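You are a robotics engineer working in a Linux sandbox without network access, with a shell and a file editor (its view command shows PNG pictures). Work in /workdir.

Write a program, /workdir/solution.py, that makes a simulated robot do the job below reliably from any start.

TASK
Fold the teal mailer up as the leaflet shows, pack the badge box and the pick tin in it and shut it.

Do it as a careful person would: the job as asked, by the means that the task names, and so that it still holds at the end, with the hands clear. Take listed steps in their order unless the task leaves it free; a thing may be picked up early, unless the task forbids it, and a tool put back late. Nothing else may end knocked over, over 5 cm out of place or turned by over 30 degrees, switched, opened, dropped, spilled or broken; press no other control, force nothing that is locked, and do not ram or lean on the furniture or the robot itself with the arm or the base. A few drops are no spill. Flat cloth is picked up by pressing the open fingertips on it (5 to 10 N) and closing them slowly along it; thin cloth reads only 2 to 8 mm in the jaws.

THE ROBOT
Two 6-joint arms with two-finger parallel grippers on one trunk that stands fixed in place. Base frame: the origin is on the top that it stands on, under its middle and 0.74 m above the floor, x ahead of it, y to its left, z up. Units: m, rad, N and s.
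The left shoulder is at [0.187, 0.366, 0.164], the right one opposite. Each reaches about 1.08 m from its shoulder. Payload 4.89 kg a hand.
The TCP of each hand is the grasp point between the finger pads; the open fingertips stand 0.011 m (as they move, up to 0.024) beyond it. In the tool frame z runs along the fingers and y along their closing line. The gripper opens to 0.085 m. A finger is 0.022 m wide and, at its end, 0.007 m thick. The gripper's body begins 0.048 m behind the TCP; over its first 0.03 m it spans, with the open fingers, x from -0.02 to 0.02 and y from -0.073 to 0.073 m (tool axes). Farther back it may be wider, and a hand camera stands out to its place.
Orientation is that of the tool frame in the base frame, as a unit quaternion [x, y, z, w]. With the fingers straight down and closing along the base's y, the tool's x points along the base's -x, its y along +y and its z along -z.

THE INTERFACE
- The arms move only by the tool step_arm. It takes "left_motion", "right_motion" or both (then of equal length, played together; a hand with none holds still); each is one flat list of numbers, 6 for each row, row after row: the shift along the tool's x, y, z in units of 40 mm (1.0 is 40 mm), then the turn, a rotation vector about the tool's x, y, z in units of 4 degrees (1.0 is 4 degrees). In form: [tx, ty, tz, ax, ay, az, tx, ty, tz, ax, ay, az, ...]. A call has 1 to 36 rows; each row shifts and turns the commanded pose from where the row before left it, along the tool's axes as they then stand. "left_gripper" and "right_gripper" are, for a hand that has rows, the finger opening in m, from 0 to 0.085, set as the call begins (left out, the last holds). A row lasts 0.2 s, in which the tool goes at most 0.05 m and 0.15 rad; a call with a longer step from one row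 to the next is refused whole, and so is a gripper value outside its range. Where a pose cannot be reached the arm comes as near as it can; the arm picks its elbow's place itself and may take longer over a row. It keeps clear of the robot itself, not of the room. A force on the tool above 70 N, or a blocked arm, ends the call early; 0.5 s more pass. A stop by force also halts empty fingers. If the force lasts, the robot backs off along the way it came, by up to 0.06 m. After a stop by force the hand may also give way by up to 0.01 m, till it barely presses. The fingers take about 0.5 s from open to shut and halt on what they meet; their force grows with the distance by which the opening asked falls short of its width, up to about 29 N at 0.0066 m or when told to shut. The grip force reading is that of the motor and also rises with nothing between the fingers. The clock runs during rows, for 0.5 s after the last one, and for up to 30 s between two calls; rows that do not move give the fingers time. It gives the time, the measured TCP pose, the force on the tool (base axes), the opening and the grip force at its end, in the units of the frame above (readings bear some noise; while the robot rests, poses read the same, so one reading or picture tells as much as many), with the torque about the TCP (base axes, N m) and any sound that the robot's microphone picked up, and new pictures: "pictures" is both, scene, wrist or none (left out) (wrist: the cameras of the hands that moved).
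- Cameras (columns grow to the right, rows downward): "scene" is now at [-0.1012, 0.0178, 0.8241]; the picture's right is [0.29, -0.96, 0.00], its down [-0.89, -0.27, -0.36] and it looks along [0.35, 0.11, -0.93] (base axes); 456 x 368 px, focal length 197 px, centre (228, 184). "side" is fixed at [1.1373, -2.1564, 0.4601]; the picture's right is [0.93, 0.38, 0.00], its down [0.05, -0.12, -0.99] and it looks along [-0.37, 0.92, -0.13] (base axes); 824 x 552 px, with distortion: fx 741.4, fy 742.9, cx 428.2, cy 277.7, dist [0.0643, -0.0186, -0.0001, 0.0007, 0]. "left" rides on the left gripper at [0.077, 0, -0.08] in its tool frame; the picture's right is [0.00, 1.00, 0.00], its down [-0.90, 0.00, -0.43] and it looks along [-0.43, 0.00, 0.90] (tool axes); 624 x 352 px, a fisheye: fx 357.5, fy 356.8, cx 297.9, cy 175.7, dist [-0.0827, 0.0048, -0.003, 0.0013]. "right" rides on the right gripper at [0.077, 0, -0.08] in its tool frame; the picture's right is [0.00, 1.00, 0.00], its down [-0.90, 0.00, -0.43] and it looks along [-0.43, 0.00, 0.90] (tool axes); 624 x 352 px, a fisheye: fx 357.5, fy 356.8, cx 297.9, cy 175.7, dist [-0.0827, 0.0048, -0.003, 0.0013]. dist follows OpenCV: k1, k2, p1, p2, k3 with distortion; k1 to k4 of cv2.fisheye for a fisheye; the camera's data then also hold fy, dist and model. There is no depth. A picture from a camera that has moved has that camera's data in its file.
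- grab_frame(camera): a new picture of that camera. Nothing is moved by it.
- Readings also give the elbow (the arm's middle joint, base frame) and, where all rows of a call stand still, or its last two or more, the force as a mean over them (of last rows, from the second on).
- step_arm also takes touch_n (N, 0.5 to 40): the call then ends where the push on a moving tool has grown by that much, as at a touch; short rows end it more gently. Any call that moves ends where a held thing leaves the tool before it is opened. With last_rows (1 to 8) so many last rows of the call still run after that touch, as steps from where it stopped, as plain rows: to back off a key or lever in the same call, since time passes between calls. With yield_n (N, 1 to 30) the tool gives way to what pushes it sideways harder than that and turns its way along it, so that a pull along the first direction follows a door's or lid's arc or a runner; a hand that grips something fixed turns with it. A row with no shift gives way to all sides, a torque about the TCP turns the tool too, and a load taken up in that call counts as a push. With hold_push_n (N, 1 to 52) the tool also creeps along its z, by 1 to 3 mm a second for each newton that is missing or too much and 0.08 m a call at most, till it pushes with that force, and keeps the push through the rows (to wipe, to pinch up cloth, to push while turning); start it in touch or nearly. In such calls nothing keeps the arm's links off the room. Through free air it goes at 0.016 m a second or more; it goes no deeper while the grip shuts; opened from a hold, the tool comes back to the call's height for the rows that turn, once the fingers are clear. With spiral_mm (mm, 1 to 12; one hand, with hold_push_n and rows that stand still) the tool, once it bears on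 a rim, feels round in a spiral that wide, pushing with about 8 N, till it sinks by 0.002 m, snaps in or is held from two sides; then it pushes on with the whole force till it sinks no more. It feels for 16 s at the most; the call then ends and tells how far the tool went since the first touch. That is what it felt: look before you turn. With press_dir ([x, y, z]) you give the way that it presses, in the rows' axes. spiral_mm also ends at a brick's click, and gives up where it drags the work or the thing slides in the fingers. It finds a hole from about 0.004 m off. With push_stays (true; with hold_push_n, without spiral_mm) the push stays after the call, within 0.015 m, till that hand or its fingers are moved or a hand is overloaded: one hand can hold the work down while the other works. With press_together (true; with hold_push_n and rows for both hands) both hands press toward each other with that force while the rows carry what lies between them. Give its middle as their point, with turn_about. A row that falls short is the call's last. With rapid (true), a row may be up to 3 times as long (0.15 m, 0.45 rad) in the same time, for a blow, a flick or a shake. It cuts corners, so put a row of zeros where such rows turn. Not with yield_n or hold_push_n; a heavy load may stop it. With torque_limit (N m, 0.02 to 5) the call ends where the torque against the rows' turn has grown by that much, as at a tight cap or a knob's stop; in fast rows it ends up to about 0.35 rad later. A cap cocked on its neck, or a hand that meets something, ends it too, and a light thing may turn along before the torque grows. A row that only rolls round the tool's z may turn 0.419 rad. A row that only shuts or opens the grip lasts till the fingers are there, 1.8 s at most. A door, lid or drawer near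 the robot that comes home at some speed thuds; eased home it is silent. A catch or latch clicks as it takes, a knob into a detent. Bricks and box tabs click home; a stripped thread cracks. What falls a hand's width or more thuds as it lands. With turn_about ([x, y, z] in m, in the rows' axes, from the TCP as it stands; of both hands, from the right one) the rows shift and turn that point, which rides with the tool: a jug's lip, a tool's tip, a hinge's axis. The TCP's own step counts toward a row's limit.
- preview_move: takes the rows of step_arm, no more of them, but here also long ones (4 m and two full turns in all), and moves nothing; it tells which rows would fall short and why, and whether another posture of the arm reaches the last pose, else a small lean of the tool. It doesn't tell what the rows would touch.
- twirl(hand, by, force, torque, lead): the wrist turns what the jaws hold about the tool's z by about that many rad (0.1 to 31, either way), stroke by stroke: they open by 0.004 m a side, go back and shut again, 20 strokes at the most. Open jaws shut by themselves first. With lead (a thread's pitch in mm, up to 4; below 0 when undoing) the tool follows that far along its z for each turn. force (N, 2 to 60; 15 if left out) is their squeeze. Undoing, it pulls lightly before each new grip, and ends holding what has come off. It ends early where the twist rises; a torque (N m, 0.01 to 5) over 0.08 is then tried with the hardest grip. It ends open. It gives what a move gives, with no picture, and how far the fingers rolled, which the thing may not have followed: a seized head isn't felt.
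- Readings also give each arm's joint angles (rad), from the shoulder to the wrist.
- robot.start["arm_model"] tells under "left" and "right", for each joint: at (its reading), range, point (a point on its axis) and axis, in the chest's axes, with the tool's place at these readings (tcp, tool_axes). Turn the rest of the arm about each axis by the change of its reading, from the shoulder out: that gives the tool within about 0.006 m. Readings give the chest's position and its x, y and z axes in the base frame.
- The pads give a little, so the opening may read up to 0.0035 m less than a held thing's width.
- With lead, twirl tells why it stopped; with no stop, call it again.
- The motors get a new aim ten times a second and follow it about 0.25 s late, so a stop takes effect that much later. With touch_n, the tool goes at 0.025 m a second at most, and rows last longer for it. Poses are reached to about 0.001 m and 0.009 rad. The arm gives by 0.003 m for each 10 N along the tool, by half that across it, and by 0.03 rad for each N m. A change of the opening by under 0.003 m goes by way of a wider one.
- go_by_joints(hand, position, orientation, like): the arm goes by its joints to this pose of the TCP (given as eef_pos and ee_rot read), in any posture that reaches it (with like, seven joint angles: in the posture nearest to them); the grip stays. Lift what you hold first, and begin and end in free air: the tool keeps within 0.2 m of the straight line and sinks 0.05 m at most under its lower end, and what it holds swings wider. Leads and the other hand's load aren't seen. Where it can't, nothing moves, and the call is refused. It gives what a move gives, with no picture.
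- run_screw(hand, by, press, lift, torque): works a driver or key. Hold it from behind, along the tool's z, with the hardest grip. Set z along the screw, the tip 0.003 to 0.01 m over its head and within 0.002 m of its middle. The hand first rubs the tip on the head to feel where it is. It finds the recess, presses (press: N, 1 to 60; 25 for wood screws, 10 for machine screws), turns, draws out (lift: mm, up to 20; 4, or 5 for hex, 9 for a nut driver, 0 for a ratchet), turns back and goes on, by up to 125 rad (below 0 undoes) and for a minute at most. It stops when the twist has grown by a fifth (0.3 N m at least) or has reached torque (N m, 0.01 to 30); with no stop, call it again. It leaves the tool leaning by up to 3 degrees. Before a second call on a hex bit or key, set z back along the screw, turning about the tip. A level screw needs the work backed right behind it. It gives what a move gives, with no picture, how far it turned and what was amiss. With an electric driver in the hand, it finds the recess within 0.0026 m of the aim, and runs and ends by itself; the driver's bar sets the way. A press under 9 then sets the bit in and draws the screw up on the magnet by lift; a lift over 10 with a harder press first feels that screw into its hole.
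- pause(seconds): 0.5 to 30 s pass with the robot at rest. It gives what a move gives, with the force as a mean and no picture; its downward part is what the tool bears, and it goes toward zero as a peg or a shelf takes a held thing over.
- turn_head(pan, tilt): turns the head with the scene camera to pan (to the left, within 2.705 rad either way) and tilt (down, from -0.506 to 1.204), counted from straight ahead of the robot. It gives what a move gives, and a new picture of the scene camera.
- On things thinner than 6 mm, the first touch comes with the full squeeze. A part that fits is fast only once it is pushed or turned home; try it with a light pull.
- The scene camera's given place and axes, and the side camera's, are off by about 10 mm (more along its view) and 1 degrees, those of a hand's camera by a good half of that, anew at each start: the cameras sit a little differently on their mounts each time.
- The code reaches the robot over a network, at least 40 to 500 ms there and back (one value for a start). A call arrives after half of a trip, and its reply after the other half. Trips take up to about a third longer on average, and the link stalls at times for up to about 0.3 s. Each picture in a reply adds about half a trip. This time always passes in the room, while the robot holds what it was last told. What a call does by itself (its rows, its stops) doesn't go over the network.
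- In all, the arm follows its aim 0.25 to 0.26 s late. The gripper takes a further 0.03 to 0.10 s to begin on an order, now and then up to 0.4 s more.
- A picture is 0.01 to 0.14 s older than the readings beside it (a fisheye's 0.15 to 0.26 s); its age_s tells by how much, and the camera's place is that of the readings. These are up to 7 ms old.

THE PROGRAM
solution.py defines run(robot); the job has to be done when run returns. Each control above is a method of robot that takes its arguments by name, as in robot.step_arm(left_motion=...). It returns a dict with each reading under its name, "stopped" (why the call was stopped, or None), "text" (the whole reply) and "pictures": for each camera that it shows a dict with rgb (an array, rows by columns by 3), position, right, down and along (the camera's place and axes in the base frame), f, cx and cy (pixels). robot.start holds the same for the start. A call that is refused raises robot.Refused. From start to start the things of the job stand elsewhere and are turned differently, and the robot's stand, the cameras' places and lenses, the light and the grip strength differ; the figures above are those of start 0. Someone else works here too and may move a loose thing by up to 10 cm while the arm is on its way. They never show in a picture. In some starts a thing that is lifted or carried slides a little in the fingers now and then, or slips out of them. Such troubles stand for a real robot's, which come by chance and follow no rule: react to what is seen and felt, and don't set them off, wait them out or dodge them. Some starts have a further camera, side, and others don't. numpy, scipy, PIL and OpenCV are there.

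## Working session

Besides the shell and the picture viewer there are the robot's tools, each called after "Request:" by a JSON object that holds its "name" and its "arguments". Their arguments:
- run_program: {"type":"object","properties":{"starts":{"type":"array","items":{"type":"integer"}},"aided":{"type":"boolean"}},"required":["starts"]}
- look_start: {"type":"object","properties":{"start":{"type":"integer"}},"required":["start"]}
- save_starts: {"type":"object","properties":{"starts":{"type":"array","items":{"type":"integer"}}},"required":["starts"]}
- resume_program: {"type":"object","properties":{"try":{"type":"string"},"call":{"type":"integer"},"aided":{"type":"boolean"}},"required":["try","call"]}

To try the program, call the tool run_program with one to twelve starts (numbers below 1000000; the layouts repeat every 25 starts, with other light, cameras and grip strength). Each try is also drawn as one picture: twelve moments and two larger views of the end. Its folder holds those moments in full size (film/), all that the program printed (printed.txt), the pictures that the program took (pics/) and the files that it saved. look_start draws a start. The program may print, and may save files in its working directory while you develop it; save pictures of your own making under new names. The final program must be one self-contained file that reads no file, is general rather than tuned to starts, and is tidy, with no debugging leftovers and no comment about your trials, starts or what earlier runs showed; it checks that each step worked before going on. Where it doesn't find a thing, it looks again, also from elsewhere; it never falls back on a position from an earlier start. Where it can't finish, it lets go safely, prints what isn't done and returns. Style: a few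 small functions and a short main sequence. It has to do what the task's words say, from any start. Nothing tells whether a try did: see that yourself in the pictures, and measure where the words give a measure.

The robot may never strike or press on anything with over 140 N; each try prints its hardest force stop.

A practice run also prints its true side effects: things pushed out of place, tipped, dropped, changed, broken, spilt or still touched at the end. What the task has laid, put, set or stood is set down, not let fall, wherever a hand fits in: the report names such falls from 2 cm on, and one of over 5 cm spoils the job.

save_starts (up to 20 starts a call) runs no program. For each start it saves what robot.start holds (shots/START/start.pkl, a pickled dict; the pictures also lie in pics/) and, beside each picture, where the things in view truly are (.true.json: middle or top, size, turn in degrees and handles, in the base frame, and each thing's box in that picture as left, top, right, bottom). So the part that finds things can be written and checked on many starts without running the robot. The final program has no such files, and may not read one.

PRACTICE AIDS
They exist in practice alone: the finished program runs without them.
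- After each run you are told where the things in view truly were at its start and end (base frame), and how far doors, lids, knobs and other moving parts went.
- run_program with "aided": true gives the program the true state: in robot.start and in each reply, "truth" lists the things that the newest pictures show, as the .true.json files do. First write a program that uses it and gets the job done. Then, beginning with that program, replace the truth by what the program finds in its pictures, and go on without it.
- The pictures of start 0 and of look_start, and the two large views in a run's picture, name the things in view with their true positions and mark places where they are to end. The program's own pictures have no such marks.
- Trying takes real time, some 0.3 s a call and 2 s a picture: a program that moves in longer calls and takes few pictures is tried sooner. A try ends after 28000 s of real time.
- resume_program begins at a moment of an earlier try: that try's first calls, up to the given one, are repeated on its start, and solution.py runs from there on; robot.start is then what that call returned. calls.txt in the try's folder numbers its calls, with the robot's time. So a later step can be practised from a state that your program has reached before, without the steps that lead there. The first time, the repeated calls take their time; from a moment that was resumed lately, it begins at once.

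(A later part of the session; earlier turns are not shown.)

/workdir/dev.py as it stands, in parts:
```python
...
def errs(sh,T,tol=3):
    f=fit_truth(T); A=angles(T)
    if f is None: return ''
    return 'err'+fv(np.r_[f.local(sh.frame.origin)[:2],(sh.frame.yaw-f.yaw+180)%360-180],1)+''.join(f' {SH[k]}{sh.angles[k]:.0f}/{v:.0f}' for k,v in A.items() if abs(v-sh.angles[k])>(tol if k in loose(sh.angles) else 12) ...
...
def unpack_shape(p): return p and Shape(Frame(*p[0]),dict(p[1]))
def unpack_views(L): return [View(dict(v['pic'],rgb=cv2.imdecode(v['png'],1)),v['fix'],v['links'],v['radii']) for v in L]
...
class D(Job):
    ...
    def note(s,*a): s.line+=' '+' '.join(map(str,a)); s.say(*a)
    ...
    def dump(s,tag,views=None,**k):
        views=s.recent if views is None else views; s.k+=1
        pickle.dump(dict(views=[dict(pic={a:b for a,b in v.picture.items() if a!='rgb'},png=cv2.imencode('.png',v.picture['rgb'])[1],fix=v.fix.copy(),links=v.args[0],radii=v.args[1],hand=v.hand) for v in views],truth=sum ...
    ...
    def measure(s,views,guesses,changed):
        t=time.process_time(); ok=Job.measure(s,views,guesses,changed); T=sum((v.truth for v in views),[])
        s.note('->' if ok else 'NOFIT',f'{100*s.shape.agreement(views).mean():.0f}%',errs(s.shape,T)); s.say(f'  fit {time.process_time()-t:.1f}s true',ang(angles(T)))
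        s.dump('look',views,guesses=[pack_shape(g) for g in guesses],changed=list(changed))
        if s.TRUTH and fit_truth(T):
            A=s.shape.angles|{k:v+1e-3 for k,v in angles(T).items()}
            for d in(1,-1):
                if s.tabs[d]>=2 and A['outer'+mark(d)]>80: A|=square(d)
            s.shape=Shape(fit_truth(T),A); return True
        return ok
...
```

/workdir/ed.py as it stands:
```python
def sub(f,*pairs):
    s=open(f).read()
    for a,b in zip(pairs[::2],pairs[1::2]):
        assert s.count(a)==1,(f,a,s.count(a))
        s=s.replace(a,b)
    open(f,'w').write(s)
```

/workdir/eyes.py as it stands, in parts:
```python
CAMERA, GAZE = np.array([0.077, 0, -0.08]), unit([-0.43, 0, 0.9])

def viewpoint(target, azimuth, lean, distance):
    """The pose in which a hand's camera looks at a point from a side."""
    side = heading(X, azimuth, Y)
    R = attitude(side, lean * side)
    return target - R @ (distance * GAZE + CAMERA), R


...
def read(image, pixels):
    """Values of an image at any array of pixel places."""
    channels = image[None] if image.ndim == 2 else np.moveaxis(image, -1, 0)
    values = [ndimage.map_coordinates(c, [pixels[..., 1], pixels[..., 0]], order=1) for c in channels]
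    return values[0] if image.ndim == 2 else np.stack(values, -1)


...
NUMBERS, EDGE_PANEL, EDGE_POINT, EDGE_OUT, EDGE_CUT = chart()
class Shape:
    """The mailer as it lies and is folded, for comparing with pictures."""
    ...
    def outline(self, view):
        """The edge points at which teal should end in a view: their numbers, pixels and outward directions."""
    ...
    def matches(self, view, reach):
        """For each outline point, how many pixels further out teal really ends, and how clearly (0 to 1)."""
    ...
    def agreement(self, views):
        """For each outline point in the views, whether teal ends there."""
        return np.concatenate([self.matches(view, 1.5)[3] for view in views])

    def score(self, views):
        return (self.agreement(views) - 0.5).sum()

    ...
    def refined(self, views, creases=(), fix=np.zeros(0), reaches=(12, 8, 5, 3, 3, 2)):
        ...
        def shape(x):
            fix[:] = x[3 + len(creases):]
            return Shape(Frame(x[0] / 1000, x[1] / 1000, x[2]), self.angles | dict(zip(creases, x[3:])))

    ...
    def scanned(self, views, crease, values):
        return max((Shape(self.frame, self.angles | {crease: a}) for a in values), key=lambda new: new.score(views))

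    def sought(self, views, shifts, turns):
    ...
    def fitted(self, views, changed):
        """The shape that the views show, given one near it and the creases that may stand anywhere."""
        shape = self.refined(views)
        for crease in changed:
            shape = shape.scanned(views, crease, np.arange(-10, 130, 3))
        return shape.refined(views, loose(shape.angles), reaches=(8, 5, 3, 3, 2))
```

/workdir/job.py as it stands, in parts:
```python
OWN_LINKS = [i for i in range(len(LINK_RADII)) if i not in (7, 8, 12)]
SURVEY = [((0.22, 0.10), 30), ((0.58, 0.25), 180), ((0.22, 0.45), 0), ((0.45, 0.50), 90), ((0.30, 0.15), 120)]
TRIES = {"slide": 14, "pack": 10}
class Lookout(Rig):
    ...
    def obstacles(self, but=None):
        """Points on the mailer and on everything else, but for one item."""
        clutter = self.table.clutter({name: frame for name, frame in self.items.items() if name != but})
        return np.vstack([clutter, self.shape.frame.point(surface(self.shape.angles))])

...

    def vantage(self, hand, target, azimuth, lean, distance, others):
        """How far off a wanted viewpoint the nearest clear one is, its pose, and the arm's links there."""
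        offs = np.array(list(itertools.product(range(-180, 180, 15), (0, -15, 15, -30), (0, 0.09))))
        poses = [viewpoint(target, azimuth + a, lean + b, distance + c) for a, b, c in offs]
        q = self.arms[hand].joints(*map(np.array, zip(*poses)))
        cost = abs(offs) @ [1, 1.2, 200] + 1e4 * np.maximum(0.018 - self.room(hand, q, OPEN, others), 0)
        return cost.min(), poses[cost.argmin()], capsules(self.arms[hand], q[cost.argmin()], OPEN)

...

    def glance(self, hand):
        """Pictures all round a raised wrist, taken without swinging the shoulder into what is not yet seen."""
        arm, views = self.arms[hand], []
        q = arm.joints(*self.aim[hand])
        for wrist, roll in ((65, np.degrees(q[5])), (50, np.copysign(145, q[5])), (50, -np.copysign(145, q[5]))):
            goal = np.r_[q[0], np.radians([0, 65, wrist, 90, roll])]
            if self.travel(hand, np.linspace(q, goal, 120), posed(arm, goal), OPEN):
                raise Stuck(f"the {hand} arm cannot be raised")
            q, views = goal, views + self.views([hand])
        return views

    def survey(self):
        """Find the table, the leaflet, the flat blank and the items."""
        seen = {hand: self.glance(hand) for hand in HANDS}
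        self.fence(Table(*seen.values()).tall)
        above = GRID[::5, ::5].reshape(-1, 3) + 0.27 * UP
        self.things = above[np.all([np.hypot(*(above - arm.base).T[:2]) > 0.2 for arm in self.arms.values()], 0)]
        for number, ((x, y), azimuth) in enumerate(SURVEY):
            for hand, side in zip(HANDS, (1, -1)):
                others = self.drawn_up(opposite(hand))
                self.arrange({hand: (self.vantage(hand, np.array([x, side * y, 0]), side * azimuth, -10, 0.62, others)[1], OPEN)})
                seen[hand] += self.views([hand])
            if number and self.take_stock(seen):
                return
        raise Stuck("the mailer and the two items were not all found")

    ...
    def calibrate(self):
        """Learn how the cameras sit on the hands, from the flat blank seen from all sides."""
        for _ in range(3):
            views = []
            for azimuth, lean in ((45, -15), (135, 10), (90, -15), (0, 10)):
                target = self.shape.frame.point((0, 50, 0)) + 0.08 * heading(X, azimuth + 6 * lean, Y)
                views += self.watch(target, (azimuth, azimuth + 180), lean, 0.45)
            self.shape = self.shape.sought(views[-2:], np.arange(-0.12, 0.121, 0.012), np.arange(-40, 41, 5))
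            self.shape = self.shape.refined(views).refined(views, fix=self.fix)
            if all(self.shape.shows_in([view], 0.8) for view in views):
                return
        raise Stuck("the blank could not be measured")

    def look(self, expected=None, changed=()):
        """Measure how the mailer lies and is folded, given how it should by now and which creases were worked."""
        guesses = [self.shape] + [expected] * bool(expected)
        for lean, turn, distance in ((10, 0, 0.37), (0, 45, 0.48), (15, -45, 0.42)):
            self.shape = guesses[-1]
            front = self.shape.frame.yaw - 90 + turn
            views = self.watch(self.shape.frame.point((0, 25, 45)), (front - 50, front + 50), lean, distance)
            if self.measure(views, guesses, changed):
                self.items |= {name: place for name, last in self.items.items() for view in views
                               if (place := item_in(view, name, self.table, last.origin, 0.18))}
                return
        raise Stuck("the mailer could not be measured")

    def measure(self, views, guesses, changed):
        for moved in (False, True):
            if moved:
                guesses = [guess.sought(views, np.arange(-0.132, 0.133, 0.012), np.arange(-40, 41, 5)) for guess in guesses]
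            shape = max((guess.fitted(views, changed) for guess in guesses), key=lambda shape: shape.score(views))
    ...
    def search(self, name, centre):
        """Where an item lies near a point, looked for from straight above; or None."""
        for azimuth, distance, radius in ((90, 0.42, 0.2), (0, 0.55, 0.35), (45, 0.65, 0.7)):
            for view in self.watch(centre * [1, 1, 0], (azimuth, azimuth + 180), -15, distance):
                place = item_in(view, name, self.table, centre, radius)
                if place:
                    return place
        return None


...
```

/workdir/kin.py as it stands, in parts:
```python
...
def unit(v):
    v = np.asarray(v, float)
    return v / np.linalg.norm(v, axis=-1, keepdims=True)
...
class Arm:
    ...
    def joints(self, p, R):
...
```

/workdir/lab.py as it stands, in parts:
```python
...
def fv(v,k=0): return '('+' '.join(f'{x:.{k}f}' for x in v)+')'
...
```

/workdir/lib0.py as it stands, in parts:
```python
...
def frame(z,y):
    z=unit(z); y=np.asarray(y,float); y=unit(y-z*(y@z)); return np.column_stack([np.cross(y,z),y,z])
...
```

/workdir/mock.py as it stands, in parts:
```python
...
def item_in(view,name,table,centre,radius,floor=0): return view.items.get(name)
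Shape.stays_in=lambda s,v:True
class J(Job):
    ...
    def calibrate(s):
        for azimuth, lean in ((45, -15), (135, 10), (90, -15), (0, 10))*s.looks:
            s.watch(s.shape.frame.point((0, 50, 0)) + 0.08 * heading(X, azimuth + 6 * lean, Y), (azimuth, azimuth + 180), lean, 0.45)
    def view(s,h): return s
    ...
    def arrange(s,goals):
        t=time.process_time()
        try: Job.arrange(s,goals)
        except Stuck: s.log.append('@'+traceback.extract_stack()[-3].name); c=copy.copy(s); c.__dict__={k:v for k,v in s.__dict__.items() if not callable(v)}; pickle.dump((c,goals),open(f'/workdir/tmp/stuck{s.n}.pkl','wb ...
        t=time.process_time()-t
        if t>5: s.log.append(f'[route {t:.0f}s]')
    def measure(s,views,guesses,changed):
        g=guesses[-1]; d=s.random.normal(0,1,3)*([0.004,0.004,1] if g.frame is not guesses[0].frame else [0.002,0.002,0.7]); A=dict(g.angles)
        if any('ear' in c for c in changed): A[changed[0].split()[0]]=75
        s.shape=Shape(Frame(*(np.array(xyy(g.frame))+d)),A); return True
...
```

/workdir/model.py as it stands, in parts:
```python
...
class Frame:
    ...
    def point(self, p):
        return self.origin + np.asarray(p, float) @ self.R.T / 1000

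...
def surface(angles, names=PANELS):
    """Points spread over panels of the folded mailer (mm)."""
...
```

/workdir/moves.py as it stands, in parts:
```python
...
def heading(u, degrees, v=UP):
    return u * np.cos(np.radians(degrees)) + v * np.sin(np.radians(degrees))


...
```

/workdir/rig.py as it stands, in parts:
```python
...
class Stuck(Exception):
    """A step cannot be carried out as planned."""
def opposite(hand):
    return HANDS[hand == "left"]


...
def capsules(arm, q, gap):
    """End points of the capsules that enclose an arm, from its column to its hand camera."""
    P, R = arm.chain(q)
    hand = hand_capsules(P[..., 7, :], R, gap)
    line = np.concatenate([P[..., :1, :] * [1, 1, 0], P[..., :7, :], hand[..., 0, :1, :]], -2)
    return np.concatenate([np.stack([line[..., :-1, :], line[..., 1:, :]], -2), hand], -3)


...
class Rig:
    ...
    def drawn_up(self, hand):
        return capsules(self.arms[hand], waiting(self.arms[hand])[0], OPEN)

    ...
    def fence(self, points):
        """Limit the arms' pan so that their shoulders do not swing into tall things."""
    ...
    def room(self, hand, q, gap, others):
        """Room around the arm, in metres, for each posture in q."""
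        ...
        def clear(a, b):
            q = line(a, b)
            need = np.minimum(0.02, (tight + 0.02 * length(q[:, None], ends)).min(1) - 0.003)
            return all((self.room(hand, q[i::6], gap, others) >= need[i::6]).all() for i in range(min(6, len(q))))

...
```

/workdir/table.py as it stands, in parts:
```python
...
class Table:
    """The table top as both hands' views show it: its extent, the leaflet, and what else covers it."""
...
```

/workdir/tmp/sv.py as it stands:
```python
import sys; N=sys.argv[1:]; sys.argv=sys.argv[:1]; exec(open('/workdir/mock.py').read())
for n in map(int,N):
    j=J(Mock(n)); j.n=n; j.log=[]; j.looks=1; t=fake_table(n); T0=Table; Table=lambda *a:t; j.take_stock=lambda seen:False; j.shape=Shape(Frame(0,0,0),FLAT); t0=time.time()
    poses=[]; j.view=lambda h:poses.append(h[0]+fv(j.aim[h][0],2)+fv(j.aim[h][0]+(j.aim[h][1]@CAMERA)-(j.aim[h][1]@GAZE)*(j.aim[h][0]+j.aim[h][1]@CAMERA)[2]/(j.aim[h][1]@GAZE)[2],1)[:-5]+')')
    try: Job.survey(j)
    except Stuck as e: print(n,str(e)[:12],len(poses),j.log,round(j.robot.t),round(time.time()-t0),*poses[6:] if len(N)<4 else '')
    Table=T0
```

```bash
cd /workdir; export OMP_NUM_THREADS=1 OPENBLAS_NUM_THREADS=1; python - <<'E'
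from ed import sub
s=open('job.py').read(); a=s.index('    def vantage'); b=s.index('    def glance')
s=s[:a]+'''    def vantage(self, hand, others, target, azimuth, lean, distance):
        """The clear viewpoint nearest to a wanted one: how far off it is, its pose, and the arm's links there."""
        arm, offs = self.arms[hand], np.array(list(itertools.product(range(-180, 180, 15), (0, -15, 15, -30), (0, 0.09))))
        poses = [viewpoint(target, azimuth + a, lean + b, distance + c) for a, b, c in offs]
        q = np.nan_to_num(arm.joints(*map(np.array, zip(*poses))))
        cost = abs(offs) @ [1, 1.2, 200] + 25 * q[:, 0] + 5e3 * np.maximum(0.028 - self.room(hand, q, OPEN, others), 0)
        return cost.min(), poses[cost.argmin()], capsules(arm, q[cost.argmin()], OPEN)

    def watch(self, *wishes):
        """Pictures by both hands, from as near to two wanted viewpoints as they can get."""
        def choice(first, second, one, two):
            cost, pose, links = self.vantage(first, self.drawn_up(second), *one)
            more, other, _ = self.vantage(second, links, *two)
            return cost + more, {first: (pose, OPEN), second: (other, OPEN)}

        choices = [choice(*hands, *order) for hands in (HANDS, HANDS[::-1]) for order in (wishes, wishes[::-1])]
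        self.arrange(min(choices, key=lambda choice: choice[0])[1])
        return self.views()

    def watch_from(self, azimuths, target, lean, distance):
        self.things = self.obstacles()
        return self.watch(*((target, azimuth, lean, distance) for azimuth in azimuths))

'''+s[b:]
open('job.py','w').write(s)
sub('job.py','''        self.fence(Table(*seen.values()).tall)
        above = GRID[::5, ::5].reshape(-1, 3) + 0.27 * UP
        self.things = above[np.all([np.hypot(*(above - arm.base).T[:2]) > 0.2 for arm in self.arms.values()], 0)]
        for number, ((x, y), azimuth) in enumerate(SURVEY):
            for hand, side in zip(HANDS, (1, -1)):
                others = self.drawn_up(opposite(hand))
                self.arrange({hand: (self.vantage(hand, np.array([x, side * y, 0]), side * azimuth, -10, 0.62, others)[1], OPEN)})
                seen[hand] += self.views([hand])
''','''        tall, above = Table(*seen.values()).tall, GRID[::5, ::5].reshape(-1, 3) + 0.27 * UP
        away = np.all([np.hypot(*(above - arm.base).T[:2]) > 0.34 for arm in self.arms.values()], 0)
        self.things = np.vstack([tall, above[away]])
        self.fence(tall)
        for number, ((x, y), azimuth) in enumerate(SURVEY):
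            views = self.watch(*((np.array([x, side * y, 0]), side * azimuth, -10, 0.62) for side in (1, -1)))
            seen = {hand: seen[hand] + [view] for hand, view in zip(HANDS, views)}
''','self.watch(target, (azimuth, azimuth + 180), lean, 0.45)','self.watch_from((azimuth, azimuth + 180), target, lean, 0.45)',
'self.watch(self.shape.frame.point((0, 25, 45)), (front - 50, front + 50), lean, distance)','self.watch_from((front - 50, front + 50), self.shape.frame.point((0, 25, 45)), lean, distance)',
'self.watch(centre * [1, 1, 0], (azimuth, azimuth + 180), -15, distance)','self.watch_from((azimuth, azimuth + 180), centre * [1, 1, 0], -15, distance)',
'SURVEY = [((0.22, 0.10), 30), ((0.58, 0.25), 180), ((0.22, 0.45), 0), ((0.45, 0.50), 90), ((0.30, 0.15), 120)]','SURVEY = [((0.58, 0.25), 180), ((0.22, 0.12), 30), ((0.22, 0.45), 0), ((0.50, 0.55), 120), ((0.05, 0.20), -20)]')
sub('mock.py','s.watch(s.shape.frame.point((0, 50, 0)) + 0.08 * heading(X, azimuth + 6 * lean, Y), (azimuth, azimuth + 180), lean, 0.45)','s.watch_from((azimuth, azimuth + 180),s.shape.frame.point((0, 50, 0)) + 0.08 * heading(X, azimuth + 6 * lean, Y), lean, 0.45)')
E
python tmp/sv.py 4 9 19;  (python tmp/sv.py 0 1 3 10 11 > tmp/m1.txt & python tmp/sv.py 13 17 18 20 21; wait); cat tmp/m1.txt
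```

```text
4 the mailer a 16 [] 101 1 l(0.48 0.25 0.51)(0.6 0.2) r(0.48 -0.25 0.51)(0.6 -0.2) l(0.31 0.17 0.51)(0.2 0.1) r(0.31 -0.17 0.51)(0.2 -0.1) l(0.32 0.45 0.51)(0.2 0.5) r(0.32 -0.45 0.51)(0.2 -0.5) l(0.45 0.64 0.51)(0.5 0.5) r(0.45 -0.64 0.51)(0.5 -0.5) l(0.15 0.16 0.51)(0.0 0.2) r(0.15 -0.16 0.51)(0.0 -0.2)
9 the mailer a 16 [] 104 1 l(0.48 0.25 0.51)(0.6 0.3) r(0.48 -0.25 0.51)(0.6 -0.2) l(0.31 0.17 0.51)(0.2 0.1) r(0.31 -0.17 0.51)(0.2 -0.1) l(0.32 0.45 0.51)(0.2 0.5) r(0.32 -0.45 0.51)(0.2 -0.4) l(0.45 0.64 0.51)(0.5 0.6) r(0.45 -0.64 0.51)(0.5 -0.6) l(0.15 0.16 0.51)(0.1 0.2) r(0.15 -0.16 0.51)(0.0 -0.2)
19 the mailer a 16 [] 106 1 l(0.48 0.25 0.51)(0.6 0.2) r(0.48 -0.25 0.51)(0.6 -0.2) l(0.31 0.17 0.51)(0.2 0.1) r(0.31 -0.17 0.51)(0.2 -0.1) l(0.38 0.29 0.46)(0.2 0.4) r(0.32 -0.45 0.51)(0.2 -0.5) l(0.54 0.39 0.49)(0.5 0.5) r(0.45 -0.64 0.51)(0.5 -0.6) l(0.15 0.16 0.51)(0.1 0.2) r(0.15 -0.16 0.51)(0.0 -0.2)
13 the mailer a 16 [] 98 1
17 the mailer a 16 [] 101 1
18 the mailer a 16 [] 101 1
20 the mailer a 16 [] 110 1
21 the mailer a 16 [] 107 1
0 the mailer a 16 [] 102 1
1 the mailer a 16 [] 105 1
3 the mailer a 16 [] 105 1
10 the mailer a 16 [] 100 1
11 the mailer a 16 [] 104 1
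```

Request:
{"name": "run_program", "arguments": {"starts": [4,9,19], "aided": true}}

```text
start 4: the program ran to its end; ended at 193 s after 86 calls; force stops 0; side effects: none; picture: runs/075_start4/film.png
truly, at the start (base frame, m): teal mailer middle [0.301, 0.001, 0.002], turned 112.0 degrees; badge box middle [0.221, -0.269, 0.009], turned -117.0 degrees; teal mailer inside top [0.297, 0.0, 0.003], turned 112.0 degrees; pick tin middle [0.378, 0.355, 0.008], turned -39.0 degrees; teal mailer left inner wall middle [0.369, -0.163, 0.002], turned to 0.0 degrees (shut 90.0, open 0.0); teal mailer left front ear middle [0.415, -0.063, 0.002], turned to -0.0 degrees (shut 90.0, open 0.0); teal mailer left wall top middle [0.357, -0.133, 0.002], turned to 0.0 degrees (shut 90.0, open 0.0); teal mailer left outer wall middle [0.344, -0.103, 0.002], turned to -0.0 degrees (shut 90.0, open 0.0); teal mailer left back ear middle [0.266, -0.124, 0.002], turned to 0.0 degrees (shut 90.0, open 0.0); teal mailer front wall middle [0.377, 0.033, 0.002], turned to 0.0 degrees (shut 90.0, open 0.0)
truly, at the end (base frame, m): teal mailer middle [0.304, 0.002, 0.002], turned 112.0 degrees; badge box middle [0.221, -0.269, 0.009], turned -117.0 degrees; teal mailer inside top [0.301, 0.0, 0.003], turned 112.0 degrees; pick tin middle [0.378, 0.355, 0.008], turned -39.0 degrees; teal mailer left front ear middle [0.418, -0.062, 0.002], turned to 0.0 degrees (shut 90.0, open 0.0); teal mailer right front ear middle [0.34, 0.128, 0.002], turned to 0.0 degrees (shut 90.0, open 0.0); teal mailer left outer wall middle [0.348, -0.102, 0.002], turned to -0.0 degrees (shut 90.0, open 0.0); teal mailer right outer wall middle [0.261, 0.106, 0.002], turned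 to -0.0 degrees (shut 90.0, open 0.0); teal mailer left wall top middle [0.36, -0.133, 0.002], turned to -0.0 degrees (shut 90.0, open 0.0); teal mailer right wall top middle [0.249, 0.137, 0.002], turned to -0.0 degrees (shut 90.0, open 0.0); teal mailer left inner wall middle [0.372, -0.163, 0.002], turned to -0.0 degrees (shut 90.0, open 0.0); teal mailer right inner wall middle [0.236, 0.167, 0.002], turned to -0.0 degrees (shut 90.0, open 0.0); teal mailer front wall middle [0.38, 0.033, 0.002], turned to -0.0 degrees (shut 90.0, open 0.0); teal mailer left back ear middle [0.269, -0.124, 0.002], turned to 0.3 degrees (shut 90.0, open 0.0); teal mailer right back ear middle [0.191, 0.066, 0.002], turned to 0.3 degrees (shut 90.0, open 0.0); teal mailer back wall middle [0.228, -0.029, 0.002], turned to -0.1 degrees (shut 90.0, open 0.0)
truly, parts that move: teal mailer left inner wall turns from 90 (shut) to 0 (open) degrees: 0 at the start, 0 to 0 on the way, -0 at the end; teal mailer left front ear turns from 90 (shut) to 0 (open) degrees: -0 at the start, -0 to -0 on the way, 0 at the end; teal mailer left wall top turns from 90 (shut) to 0 (open) degrees: 0 at the start, 0 to 0 on the way, -0 at the end; teal mailer left outer wall turns from 90 (shut) to 0 (open) degrees: -0 at the start, -0 to -0 on the way, -0 at the end; teal mailer left back ear turns from 90 (shut) to 0 (open) degrees: 0 at the start, 0 to 0.3 on the way, 0.3 at the end; teal mailer front wall turns from 90 (shut) to 0 (open) degrees: 0 at the start, 0 to 0 on the way, -0 at the end; teal mailer back wall turns from 90 (shut) to 0 (open) degrees: -0 at the start, -0.1 to -0 on the way, -0.1 at the end; teal mailer left lid wing turns from 90 (shut) to 0 (open) degrees: 0 at the start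, 0 to 0.7 on the way, 0.7 at the end
survey 10 (0.307 0.003 113) err(-0.6 -6.0 0.4) leaflet (-0.170 0.043 92) badge(0.226 -0.270 63) pick (0.381 0.351 153) pan (-170 170) (-170 170) | cal 8 err(-0.7 -0.5 -0.1) (99 99 98 97 99 98 98 97)
53 tuck l10 -> 97% err(-1.1 -0.3 0.0) tuck=9
86 ?

Traceback (most recent call last):
  File "<string>", line 116, in dev_run
  File "job.py", line 285, in run
  File "<string>", line 106, in advance
  File "job.py", line 269, in advance
  File "plan.py", line 61, in prospects
  File "moves.py", line 306, in tuck_move
  File "moves.py", line 107, in flap_strokes
TypeError: can't multiply sequence by non-int of type 'numpy.bool'

real 211 sim 193 calls 86

start 9: the program ran to its end; ended at 198 s after 73 calls; force stops 0; side effects: none; picture: runs/075_start9/film.png
truly, at the start (base frame, m): teal mailer middle [0.165, -0.057, 0.002], turned 65.0 degrees; badge box middle [0.203, -0.327, 0.009], turned 0.0 degrees; teal mailer inside top [0.161, -0.055, 0.003], turned 65.0 degrees; pick tin middle [0.18, 0.351, 0.008], turned 78.0 degrees; teal mailer right front ear middle [0.281, 0.002, 0.002], turned to -0.0 degrees (shut 90.0, open 0.0); teal mailer right inner wall middle [0.241, 0.105, 0.002], turned to 0.0 degrees (shut 90.0, open 0.0); teal mailer right wall top middle [0.227, 0.075, 0.002], turned to 0.0 degrees (shut 90.0, open 0.0); teal mailer right outer wall middle [0.213, 0.046, 0.002], turned to -0.0 degrees (shut 90.0, open 0.0)
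truly, at the end (base frame, m): teal mailer middle [0.208, -0.079, 0.002], turned 124.0 degrees; badge box middle [0.203, -0.327, 0.009], turned 0.0 degrees; teal mailer inside top [0.204, -0.081, 0.003], turned 124.0 degrees; pick tin middle [0.18, 0.351, 0.008], turned 78.0 degrees; teal mailer left front ear middle [0.332, -0.118, 0.002], turned to 0.2 degrees (shut 90.0, open 0.0); teal mailer right front ear middle [0.216, 0.052, 0.002], turned to 0.0 degrees (shut 90.0, open 0.0); teal mailer left outer wall middle [0.271, -0.172, 0.002], turned to 0.1 degrees (shut 90.0, open 0.0); teal mailer right outer wall middle [0.144, 0.014, 0.002], turned to 0.1 degrees (shut 90.0, open 0.0); teal mailer left wall top middle [0.29, -0.199, 0.002], turned to 0.0 degrees (shut 90.0, open 0.0); teal mailer right wall top middle [0.125, 0.041, 0.002], turned to -0.0 degrees (shut 90.0, open 0.0); teal mailer front wall middle [0.275, -0.033, 0.002], turned to 0.1 degrees (shut 90.0, open 0.0); teal mailer right inner wall middle [0.107, 0.068, 0.002], turned to -0.0 degrees (shut 90.0, open 0.0); teal mailer left inner wall middle [0.308, -0.226, 0.002], turned to 0.0 degrees (shut 90.0, open 0.0); teal mailer left back ear middle [0.199, -0.209, 0.002], turned to 0.2 degrees (shut 90.0, open 0.0); teal mailer right back ear middle [0.083, -0.039, 0.002], turned to 0.0 degrees (shut 90.0, open 0.0); teal mailer back wall middle [0.14, -0.125, 0.002], turned to 0.0 degrees (shut 90.0, open 0.0)
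truly, parts that move: teal mailer right front ear turns from 90 (shut) to 0 (open) degrees: -0 at the start, -0 to -0 on the way, 0 at the end; teal mailer right inner wall turns from 90 (shut) to 0 (open) degrees: 0 at the start, 0 to 0 on the way, -0 at the end; teal mailer right wall top turns from 90 (shut) to 0 (open) degrees: 0 at the start, 0 to 0 on the way, -0 at the end; teal mailer right outer wall turns from 90 (shut) to 0 (open) degrees: -0 at the start, -0 to 0.1 on the way, 0.1 at the end; teal mailer front wall turns from 90 (shut) to 0 (open) degrees: 0 at the start, 0 to 0.1 on the way, 0.1 at the end; teal mailer right back ear turns from 90 (shut) to 0 (open) degrees: 0 at the start, 0 to 0 on the way, 0 at the end; teal mailer back wall turns from 90 (shut) to 0 (open) degrees: -0 at the start, -0 to 0.1 on the way, 0 at the end; teal mailer left front ear turns from 90 (shut) to 0 (open) degrees: -0 at the start, -0 to 0.2 on the way, 0.2 at the end
survey 10 (0.171 -0.059 65) err(0.8 -6.5 -0.3) leaflet (-0.300 -0.018 104) badge(0.212 -0.323 -180) pick (0.187 0.352 76) pan (-170 170) (-170 170) | cal 8 err(-0.7 0.6 0.1) (98 99 85 97 98 98 98 98)
53 slide l28 -> 96% err(0.4 0.2 0.2) (0.208 -0.079 124)
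73 ?

Traceback (most recent call last):
  File "<string>", line 116, in dev_run
  File "job.py", line 285, in run
  File "<string>", line 106, in advance
  File "job.py", line 269, in advance
  File "plan.py", line 61, in prospects
  File "moves.py", line 306, in tuck_move
  File "moves.py", line 107, in flap_strokes
TypeError: can't multiply sequence by non-int of type 'numpy.bool'

real 206 sim 197 calls 73

start 19: the program ran to its end; ended at 207 s after 74 calls; force stops 0; side effects: none; picture: runs/075_start19/film.png
truly, at the start (base frame, m): teal mailer middle [0.465, -0.003, 0.002], turned 73.0 degrees; badge box middle [0.287, -0.214, 0.009], turned 129.0 degrees; teal mailer inside top [0.462, -0.002, 0.003], turned 73.0 degrees; pick tin middle [0.616, 0.456, 0.008], turned -43.0 degrees; teal mailer left front ear middle [0.512, -0.125, 0.002], turned to 0.0 degrees (shut 90.0, open 0.0); teal mailer front wall middle [0.544, -0.027, 0.002], turned to 0.0 degrees (shut 90.0, open 0.0); teal mailer left outer wall middle [0.432, -0.111, 0.002], turned to -0.0 degrees (shut 90.0, open 0.0); teal mailer right inner wall middle [0.518, 0.167, 0.002], turned to 0.0 degrees (shut 90.0, open 0.0); teal mailer left wall top middle [0.423, -0.143, 0.002], turned to 0.0 degrees (shut 90.0, open 0.0); teal mailer right wall top middle [0.508, 0.136, 0.002], turned to 0.0 degrees (shut 90.0, open 0.0); teal mailer left inner wall middle [0.413, -0.173, 0.002], turned to 0.0 degrees (shut 90.0, open 0.0); teal mailer right outer wall middle [0.499, 0.105, 0.002], turned to -0.0 degrees (shut 90.0, open 0.0); teal mailer right front ear middle [0.573, 0.072, 0.002], turned to 0.0 degrees (shut 90.0, open 0.0); teal mailer right back ear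 middle [0.419, 0.119, 0.002], turned to 0.0 degrees (shut 90.0, open 0.0); teal mailer left back ear middle [0.358, -0.078, 0.002], turned to 0.0 degrees (shut 90.0, open 0.0); teal mailer back wall middle [0.387, 0.021, 0.002], turned to -0.0 degrees (shut 90.0, open 0.0)
truly, at the end (base frame, m): teal mailer middle [0.454, -0.036, 0.002], turned 14.0 degrees; badge box middle [0.287, -0.214, 0.009], turned 129.0 degrees; teal mailer inside top [0.453, -0.033, 0.003], turned 14.0 degrees; pick tin middle [0.616, 0.456, 0.008], turned -43.0 degrees; teal mailer right front ear middle [0.574, -0.089, 0.002], turned to 0.0 degrees (shut 90.0, open 0.0); teal mailer left front ear middle [0.374, -0.14, 0.002], turned to 0.0 degrees (shut 90.0, open 0.0); teal mailer right outer wall middle [0.563, -0.008, 0.002], turned to 0.0 degrees (shut 90.0, open 0.0); teal mailer left outer wall middle [0.344, -0.065, 0.002], turned to 0.0 degrees (shut 90.0, open 0.0); teal mailer left wall top middle [0.313, -0.073, 0.002], turned to 0.0 degrees (shut 90.0, open 0.0); teal mailer right wall top middle [0.595, 0.0, 0.002], turned to 0.0 degrees (shut 90.0, open 0.0); teal mailer left inner wall middle [0.281, -0.081, 0.002], turned to 0.0 degrees (shut 90.0, open 0.0); teal mailer front wall middle [0.474, -0.116, 0.002], turned to 0.1 degrees (shut 90.0, open 0.0); teal mailer right inner wall middle [0.626, 0.008, 0.002], turned to 0.0 degrees (shut 90.0, open 0.0); teal mailer left back ear middle [0.334, 0.016, 0.002], turned to 0.0 degrees (shut 90.0, open 0.0); teal mailer right back ear middle [0.533, 0.067, 0.002], turned to 0.0 degrees (shut 90.0, open 0.0); teal mailer back wall middle [0.433, 0.043, 0.002], turned to -0.0 degrees (shut 90.0, open 0.0)
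truly, parts that move: teal mailer left front ear turns from 90 (shut) to 0 (open) degrees: 0 at the start, 0 to 0 on the way, 0 at the end; teal mailer front wall turns from 90 (shut) to 0 (open) degrees: 0 at the start, 0 to 0.1 on the way, 0.1 at the end; teal mailer left outer wall turns from 90 (shut) to 0 (open) degrees: -0 at the start, -0 to 0.1 on the way, 0 at the end; teal mailer right inner wall turns from 90 (shut) to 0 (open) degrees: 0 at the start, 0 to 0 on the way, 0 at the end; teal mailer left wall top turns from 90 (shut) to 0 (open) degrees: 0 at the start, 0 to 0 on the way, 0 at the end; teal mailer right wall top turns from 90 (shut) to 0 (open) degrees: 0 at the start, 0 to 0 on the way, 0 at the end; teal mailer left inner wall turns from 90 (shut) to 0 (open) degrees: 0 at the start, 0 to 0 on the way, 0 at the end; teal mailer right outer wall turns from 90 (shut) to 0 (open) degrees: -0 at the start, -0 to -0 on the way, 0 at the end
survey 10 (0.467 -0.002 73) err(1.8 -1.0 -0.4) leaflet (0.195 0.248 63) badge(0.289 -0.213 132) pick (0.616 0.457 139) pan (-9 170) (-170 170) | cal 8 err(-0.2 0.1 -0.3) (99 98 96 98 99 98 99 100)
56 slide r65 -> 98% err(-0.1 -0.2 -0.1) (0.454 -0.036 14)
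74 ?

Traceback (most recent call last):
  File "<string>", line 116, in dev_run
  File "job.py", line 285, in run
  File "<string>", line 106, in advance
  File "job.py", line 269, in advance
  File "plan.py", line 61, in prospects
  File "moves.py", line 306, in tuck_move
  File "moves.py", line 107, in flap_strokes
TypeError: can't multiply sequence by non-int of type 'numpy.bool'

real 245 sim 206 calls 74
```

```bash
cd /workdir; cat runs/075_start4/log.txt | tail -22; grep -h -A14 "== tuck" runs/05[6-9]*/printed.txt | head -32
```

```text
| cal 8 err(-0.7 -0.5 -0.1) (99 99 98 97 99 98 98 97)
(-1.68 -3.96 -8.96 0.15 -0.23 -0.18 3.08 3.52 0.87 -0.01 0.05 0.26)
=== call 53
l10
  plan 1 ('(0 125 10)', '(0.9 -0.1 0.4)', '(-0.39 -0.39)')
  62 - r (0 125 13) g0 F(-1 1 0)  
  63 - r (0 125 7) g0 F(-0 9 40)  
  65 0 l (-0 283 5) g0 F(-1 1 0)  
  67 1 l (-1 280 2) g0 F(0 -0 -0)  M(2 0 -0 0)
  68 2 l! (0 277 2) g0 F(0 1 0)  M(2 0 -0 0)
  69 3 l (0 275 3) g0 F(2 14 -0)  M(1 -2 -0 0)
  70 4 l (-0 256 41) g0 F(2 8 3) tuck=48 M(1 -3 -0 0)
  71 5 l (1 290 35) g0 F(-1 0 -1) tuck=19 M(1 -3 -0 0)
  74 6 l (-1 285 5) g0 F(0 0 -0)  M(1 -3 -0 0)
  75 7 l (-0 247 35) g0 F(-1 4 2) tuck=62 M(1 -3 -0 0)
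  76 8 l (-0 220 42) g0 F(0 3 0) tuck=94 M(1 -3 -0 0)
  79 9 l (-1 274 72) g0 F(0 0 -0) tuck=46 M(1 -3 -0 0)
-> 97% err(-1.1 -0.3 0.0)
  fit 0.5s true 
  now (0.304 0.002 112) tuck=9 t=193 cpu=2
=== call 86
  now (0.304 0.002 112) tuck=9 t=193 cpu=0
== tuck 10 left 1 ('(0 125 10)', '(-0.39 -0.39)')
M (0.305 0.002) 112.2 tuck=45 t=40
== back 30 right 3 ('(137 -20 10)', '(0.39 -0.39)')
M (0.305 0.002) 111.9 B=79 lid=6 tuck=6 t=102
== front 30 left 0 ('(-120 20 10)', '(-0.54 0.00)')
H r (-120 19 6) g0 F(3 8 41)  
0 l (-66 -128 4) g0 F(0 -0 -0)  
1 l (-66 -125 0) g0 F(-0 -2 -1)  
2 l! (-66 -123 1) g0 F(-0 -1 -1)  
3 l (-66 -122 2) g0 F(2 -15 0)  
4 l (-66 -104 44) g0 F(3 -10 5) F=47 (0 1)0/1
5 l (-66 -130 33) g0 F(0 -0 0) F=18 
6 l (-66 -130 3) g0 F(-0 -0 0)  
7 l (-67 -82 36) g0 F(1 -3 -1) F=68 
8 l (-66 -28 35) g0 F(0 -3 0) F=134 
--
== tuck 10 left 1 ('(0 125 10)', '(-0.39 -0.39)')
M (0.304 0.001) 112.3 tuck=46 t=49
== back 30 right 3 ('(137 -20 10)', '(0.39 -0.39)')
M (0.305 0.002) 112.3 B=79 lid=5 tuck=6 t=147
== front 30 left 0 ('(-120 20 10)', '(-0.54 0.00)')
M (0.303 0.000) 113.6 B=79 F=82 lid=5 tuck=6 t=247
M (0.303 0.000) 113.6 B=79 F=82 lid=5 tuck=6 t=268
M (0.303 0.000) 113.6 B=79 F=82 lid=5 tuck=6 t=288
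real 443 sim 288.3
--
== tuck 10 left 1 ('(0 125 10)', '(-0.39 -0.39)')
M (0.304 0.001) 112.2 tuck=45 t=52
== back 30 right 3 ('(-137 -20 10)', '(-0.39 -0.39)')
H l (-137 -20 6) g0 F(11 4 42)  
0 r (-0 232 8) g56 F(-0 0 1)  
1 r (-1 221 5) g39 F(0 1 0) tuck=58 
```

```bash
cd /workdir; export OMP_NUM_THREADS=1 OPENBLAS_NUM_THREADS=1; cat > vt.py <<'E'
exec(open('/workdir/dev.py').read())
def load(f):
    d=pickle.load(open(f,'rb')); d['V']=unpack_views(d['views']); d['S']=unpack_shape(d['shape']); return d
def draw(v,sh,k=1):
    im=(v.picture['rgb']*(0.55+0.45*v.open[...,None])).astype(np.uint8); im=cv2.resize(im,None,fx=k,fy=k)
    if sh is not None:
        n,px,out=sh.outline(v); c=sh.matches(v,1.5)[3]
        for p,q in zip(px,c): cv2.circle(im,tuple(np.int32((p+0.5)*k).tolist()),1,(255,255,0) if q>0.5 else (255,0,0),-1)
    return im
def sheet(ims,cols=2,f='/workdir/tmp/s.png'):
    ims=ims+[0*ims[0]]*(-len(ims)%cols); cv2.imwrite(f,np.vstack([np.hstack(ims[i:i+cols]) for i in range(0,len(ims),cols)])[...,::-1])
if __name__=='__main__':
    import sys
    if len(sys.argv)>1:
        D_=[load(g) for f in sys.argv[1:] for g in sorted(glob.glob(f))]
        sheet([draw(v,d['S']) for d in D_ for v in d['V']])
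E
ls runs/075_start4/*.pkl; python vt.py 'runs/075_start4/v*hover.pkl' 'runs/075_start4/v*look.pkl'
```

```text
runs/075_start4/state0053.pkl
runs/075_start4/state0086.pkl
runs/075_start4/v0030_01survey.pkl
runs/075_start4/v0053_02calib.pkl
runs/075_start4/v0060_03hover.pkl
runs/075_start4/v0086_04look.pkl
```

View /workdir/tmp/s.png

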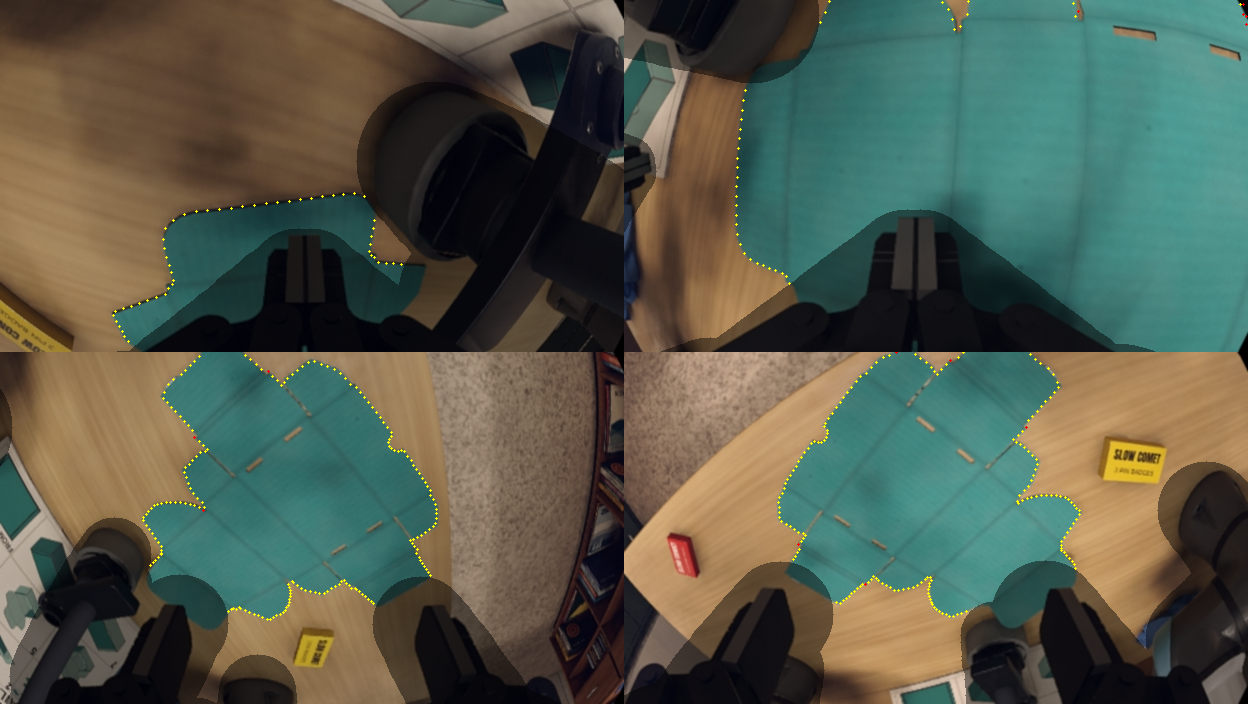

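```bash
cd /workdir; export OMP_NUM_THREADS=1 OPENBLAS_NUM_THREADS=1; python - <<'E'
from ed import sub
sub('eyes.py','unit([-0.43, 0, 0.9])','unit([-0.32, 0, 0.95])','the pose in which' if 0 else '''"""The pose in which a hand's camera looks at a point from a side."""''','''"""The pose in which a hand's camera sees a point from a side, clear of the fingers."""''',
'dict(zip(creases, x[3:]))','dict(zip(creases, x[3:].tolist()))','np.arange(-10, 130, 3)','range(-10, 130, 3)',
'''        return max((Shape(self.frame, self.angles | {crease: a}) for a in values), key=lambda new: new.score(views))
''','''        shapes = (Shape(self.frame, self.angles | {crease: a}) for a in values)
        return max(shapes, key=lambda new: new.score(views) - 0.03 * abs(new.angles[crease] - self.angles[crease]))

    def evidence(self, views, panel):
        """How many points on a panel's edges the views bear out."""
        found = [self.matches(view, 1.5) for view in views]
        return sum(clear[EDGE_PANEL[shown] == list(PANELS).index(panel)].sum() for shown, _, _, clear in found)
''')
s=open('job.py').read(); a=s.index('    def look(self'); b=s.index('    def measure')
s=s[:a]+'''    def look(self, expected=None, changed=()):
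        """Measure how the mailer lies and is folded, given how it should by now and which creases were worked."""
        guesses, views, seen = [self.shape] + [expected] * bool(expected), [], False
        self.shape = guesses[-1]
        for lean, turn, distance in ((15, 0, 0.42), (5, 50, 0.48), (20, -50, 0.42)):
            frame, angles = self.shape.frame, self.shape.angles
            target = frame.point((surface(angles).mean(0) + surface(angles, changed or PANELS).mean(0)) / 2)
            views = views * seen + self.watch_from(frame.yaw + turn - np.array([140, 40]), target, lean, distance)
            seen = self.measure(views, guesses, changed)
            if seen and all(self.shape.evidence(views, name) > 4 for name in changed if not name.startswith("top")):
                break
        if not seen:
            raise Stuck("the mailer could not be measured")
        self.items |= {name: place for name, last in self.items.items() for view in views
                       if (place := item_in(view, name, self.table, last.origin, 0.18))}

'''+s[b:]
open('job.py','w').write(s)
sub('job.py','side * azimuth, -10, 0.62)','side * azimuth, -3, 0.62)','(45, -15), (135, 10), (90, -15), (0, 10))','(45, -10), (135, 15), (90, -10), (0, 15))','heading(X, azimuth + 6 * lean, Y)','heading(X, azimuth + np.copysign(75, lean), Y)')
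sub('dev.py',"A=s.shape.angles|{k:v+1e-3","A=s.shape.angles|{k:float(v)+1e-3","""s.note('->' if ok else 'NOFIT',f'{100*s.shape.agreement(views).mean():.0f}%',errs(s.shape,T))""","""s.note('->' if ok else 'NOFIT',f'{100*s.shape.agreement(views).mean():.0f}%',fv([s.shape.evidence(views,c) for c in changed]),errs(s.shape,T))""",
"""        s.dump('look',views,""","""        s.dump('look',views[-2:],earlier=len(views)-2,""")
sub('mock.py',"Shape.stays_in=lambda s,v:True","Shape.stays_in=lambda s,v:True; Shape.evidence=lambda s,v,n:99")
E
timeout 100 python mock.py 1 2 | cut -c1-100
```

```text
2 OK slides 1 robot 669 cpu 26 | (0.337 0.056 78) l20 tuck, l46 back, r37 front, l16 eB+, l25 eF+, r
```

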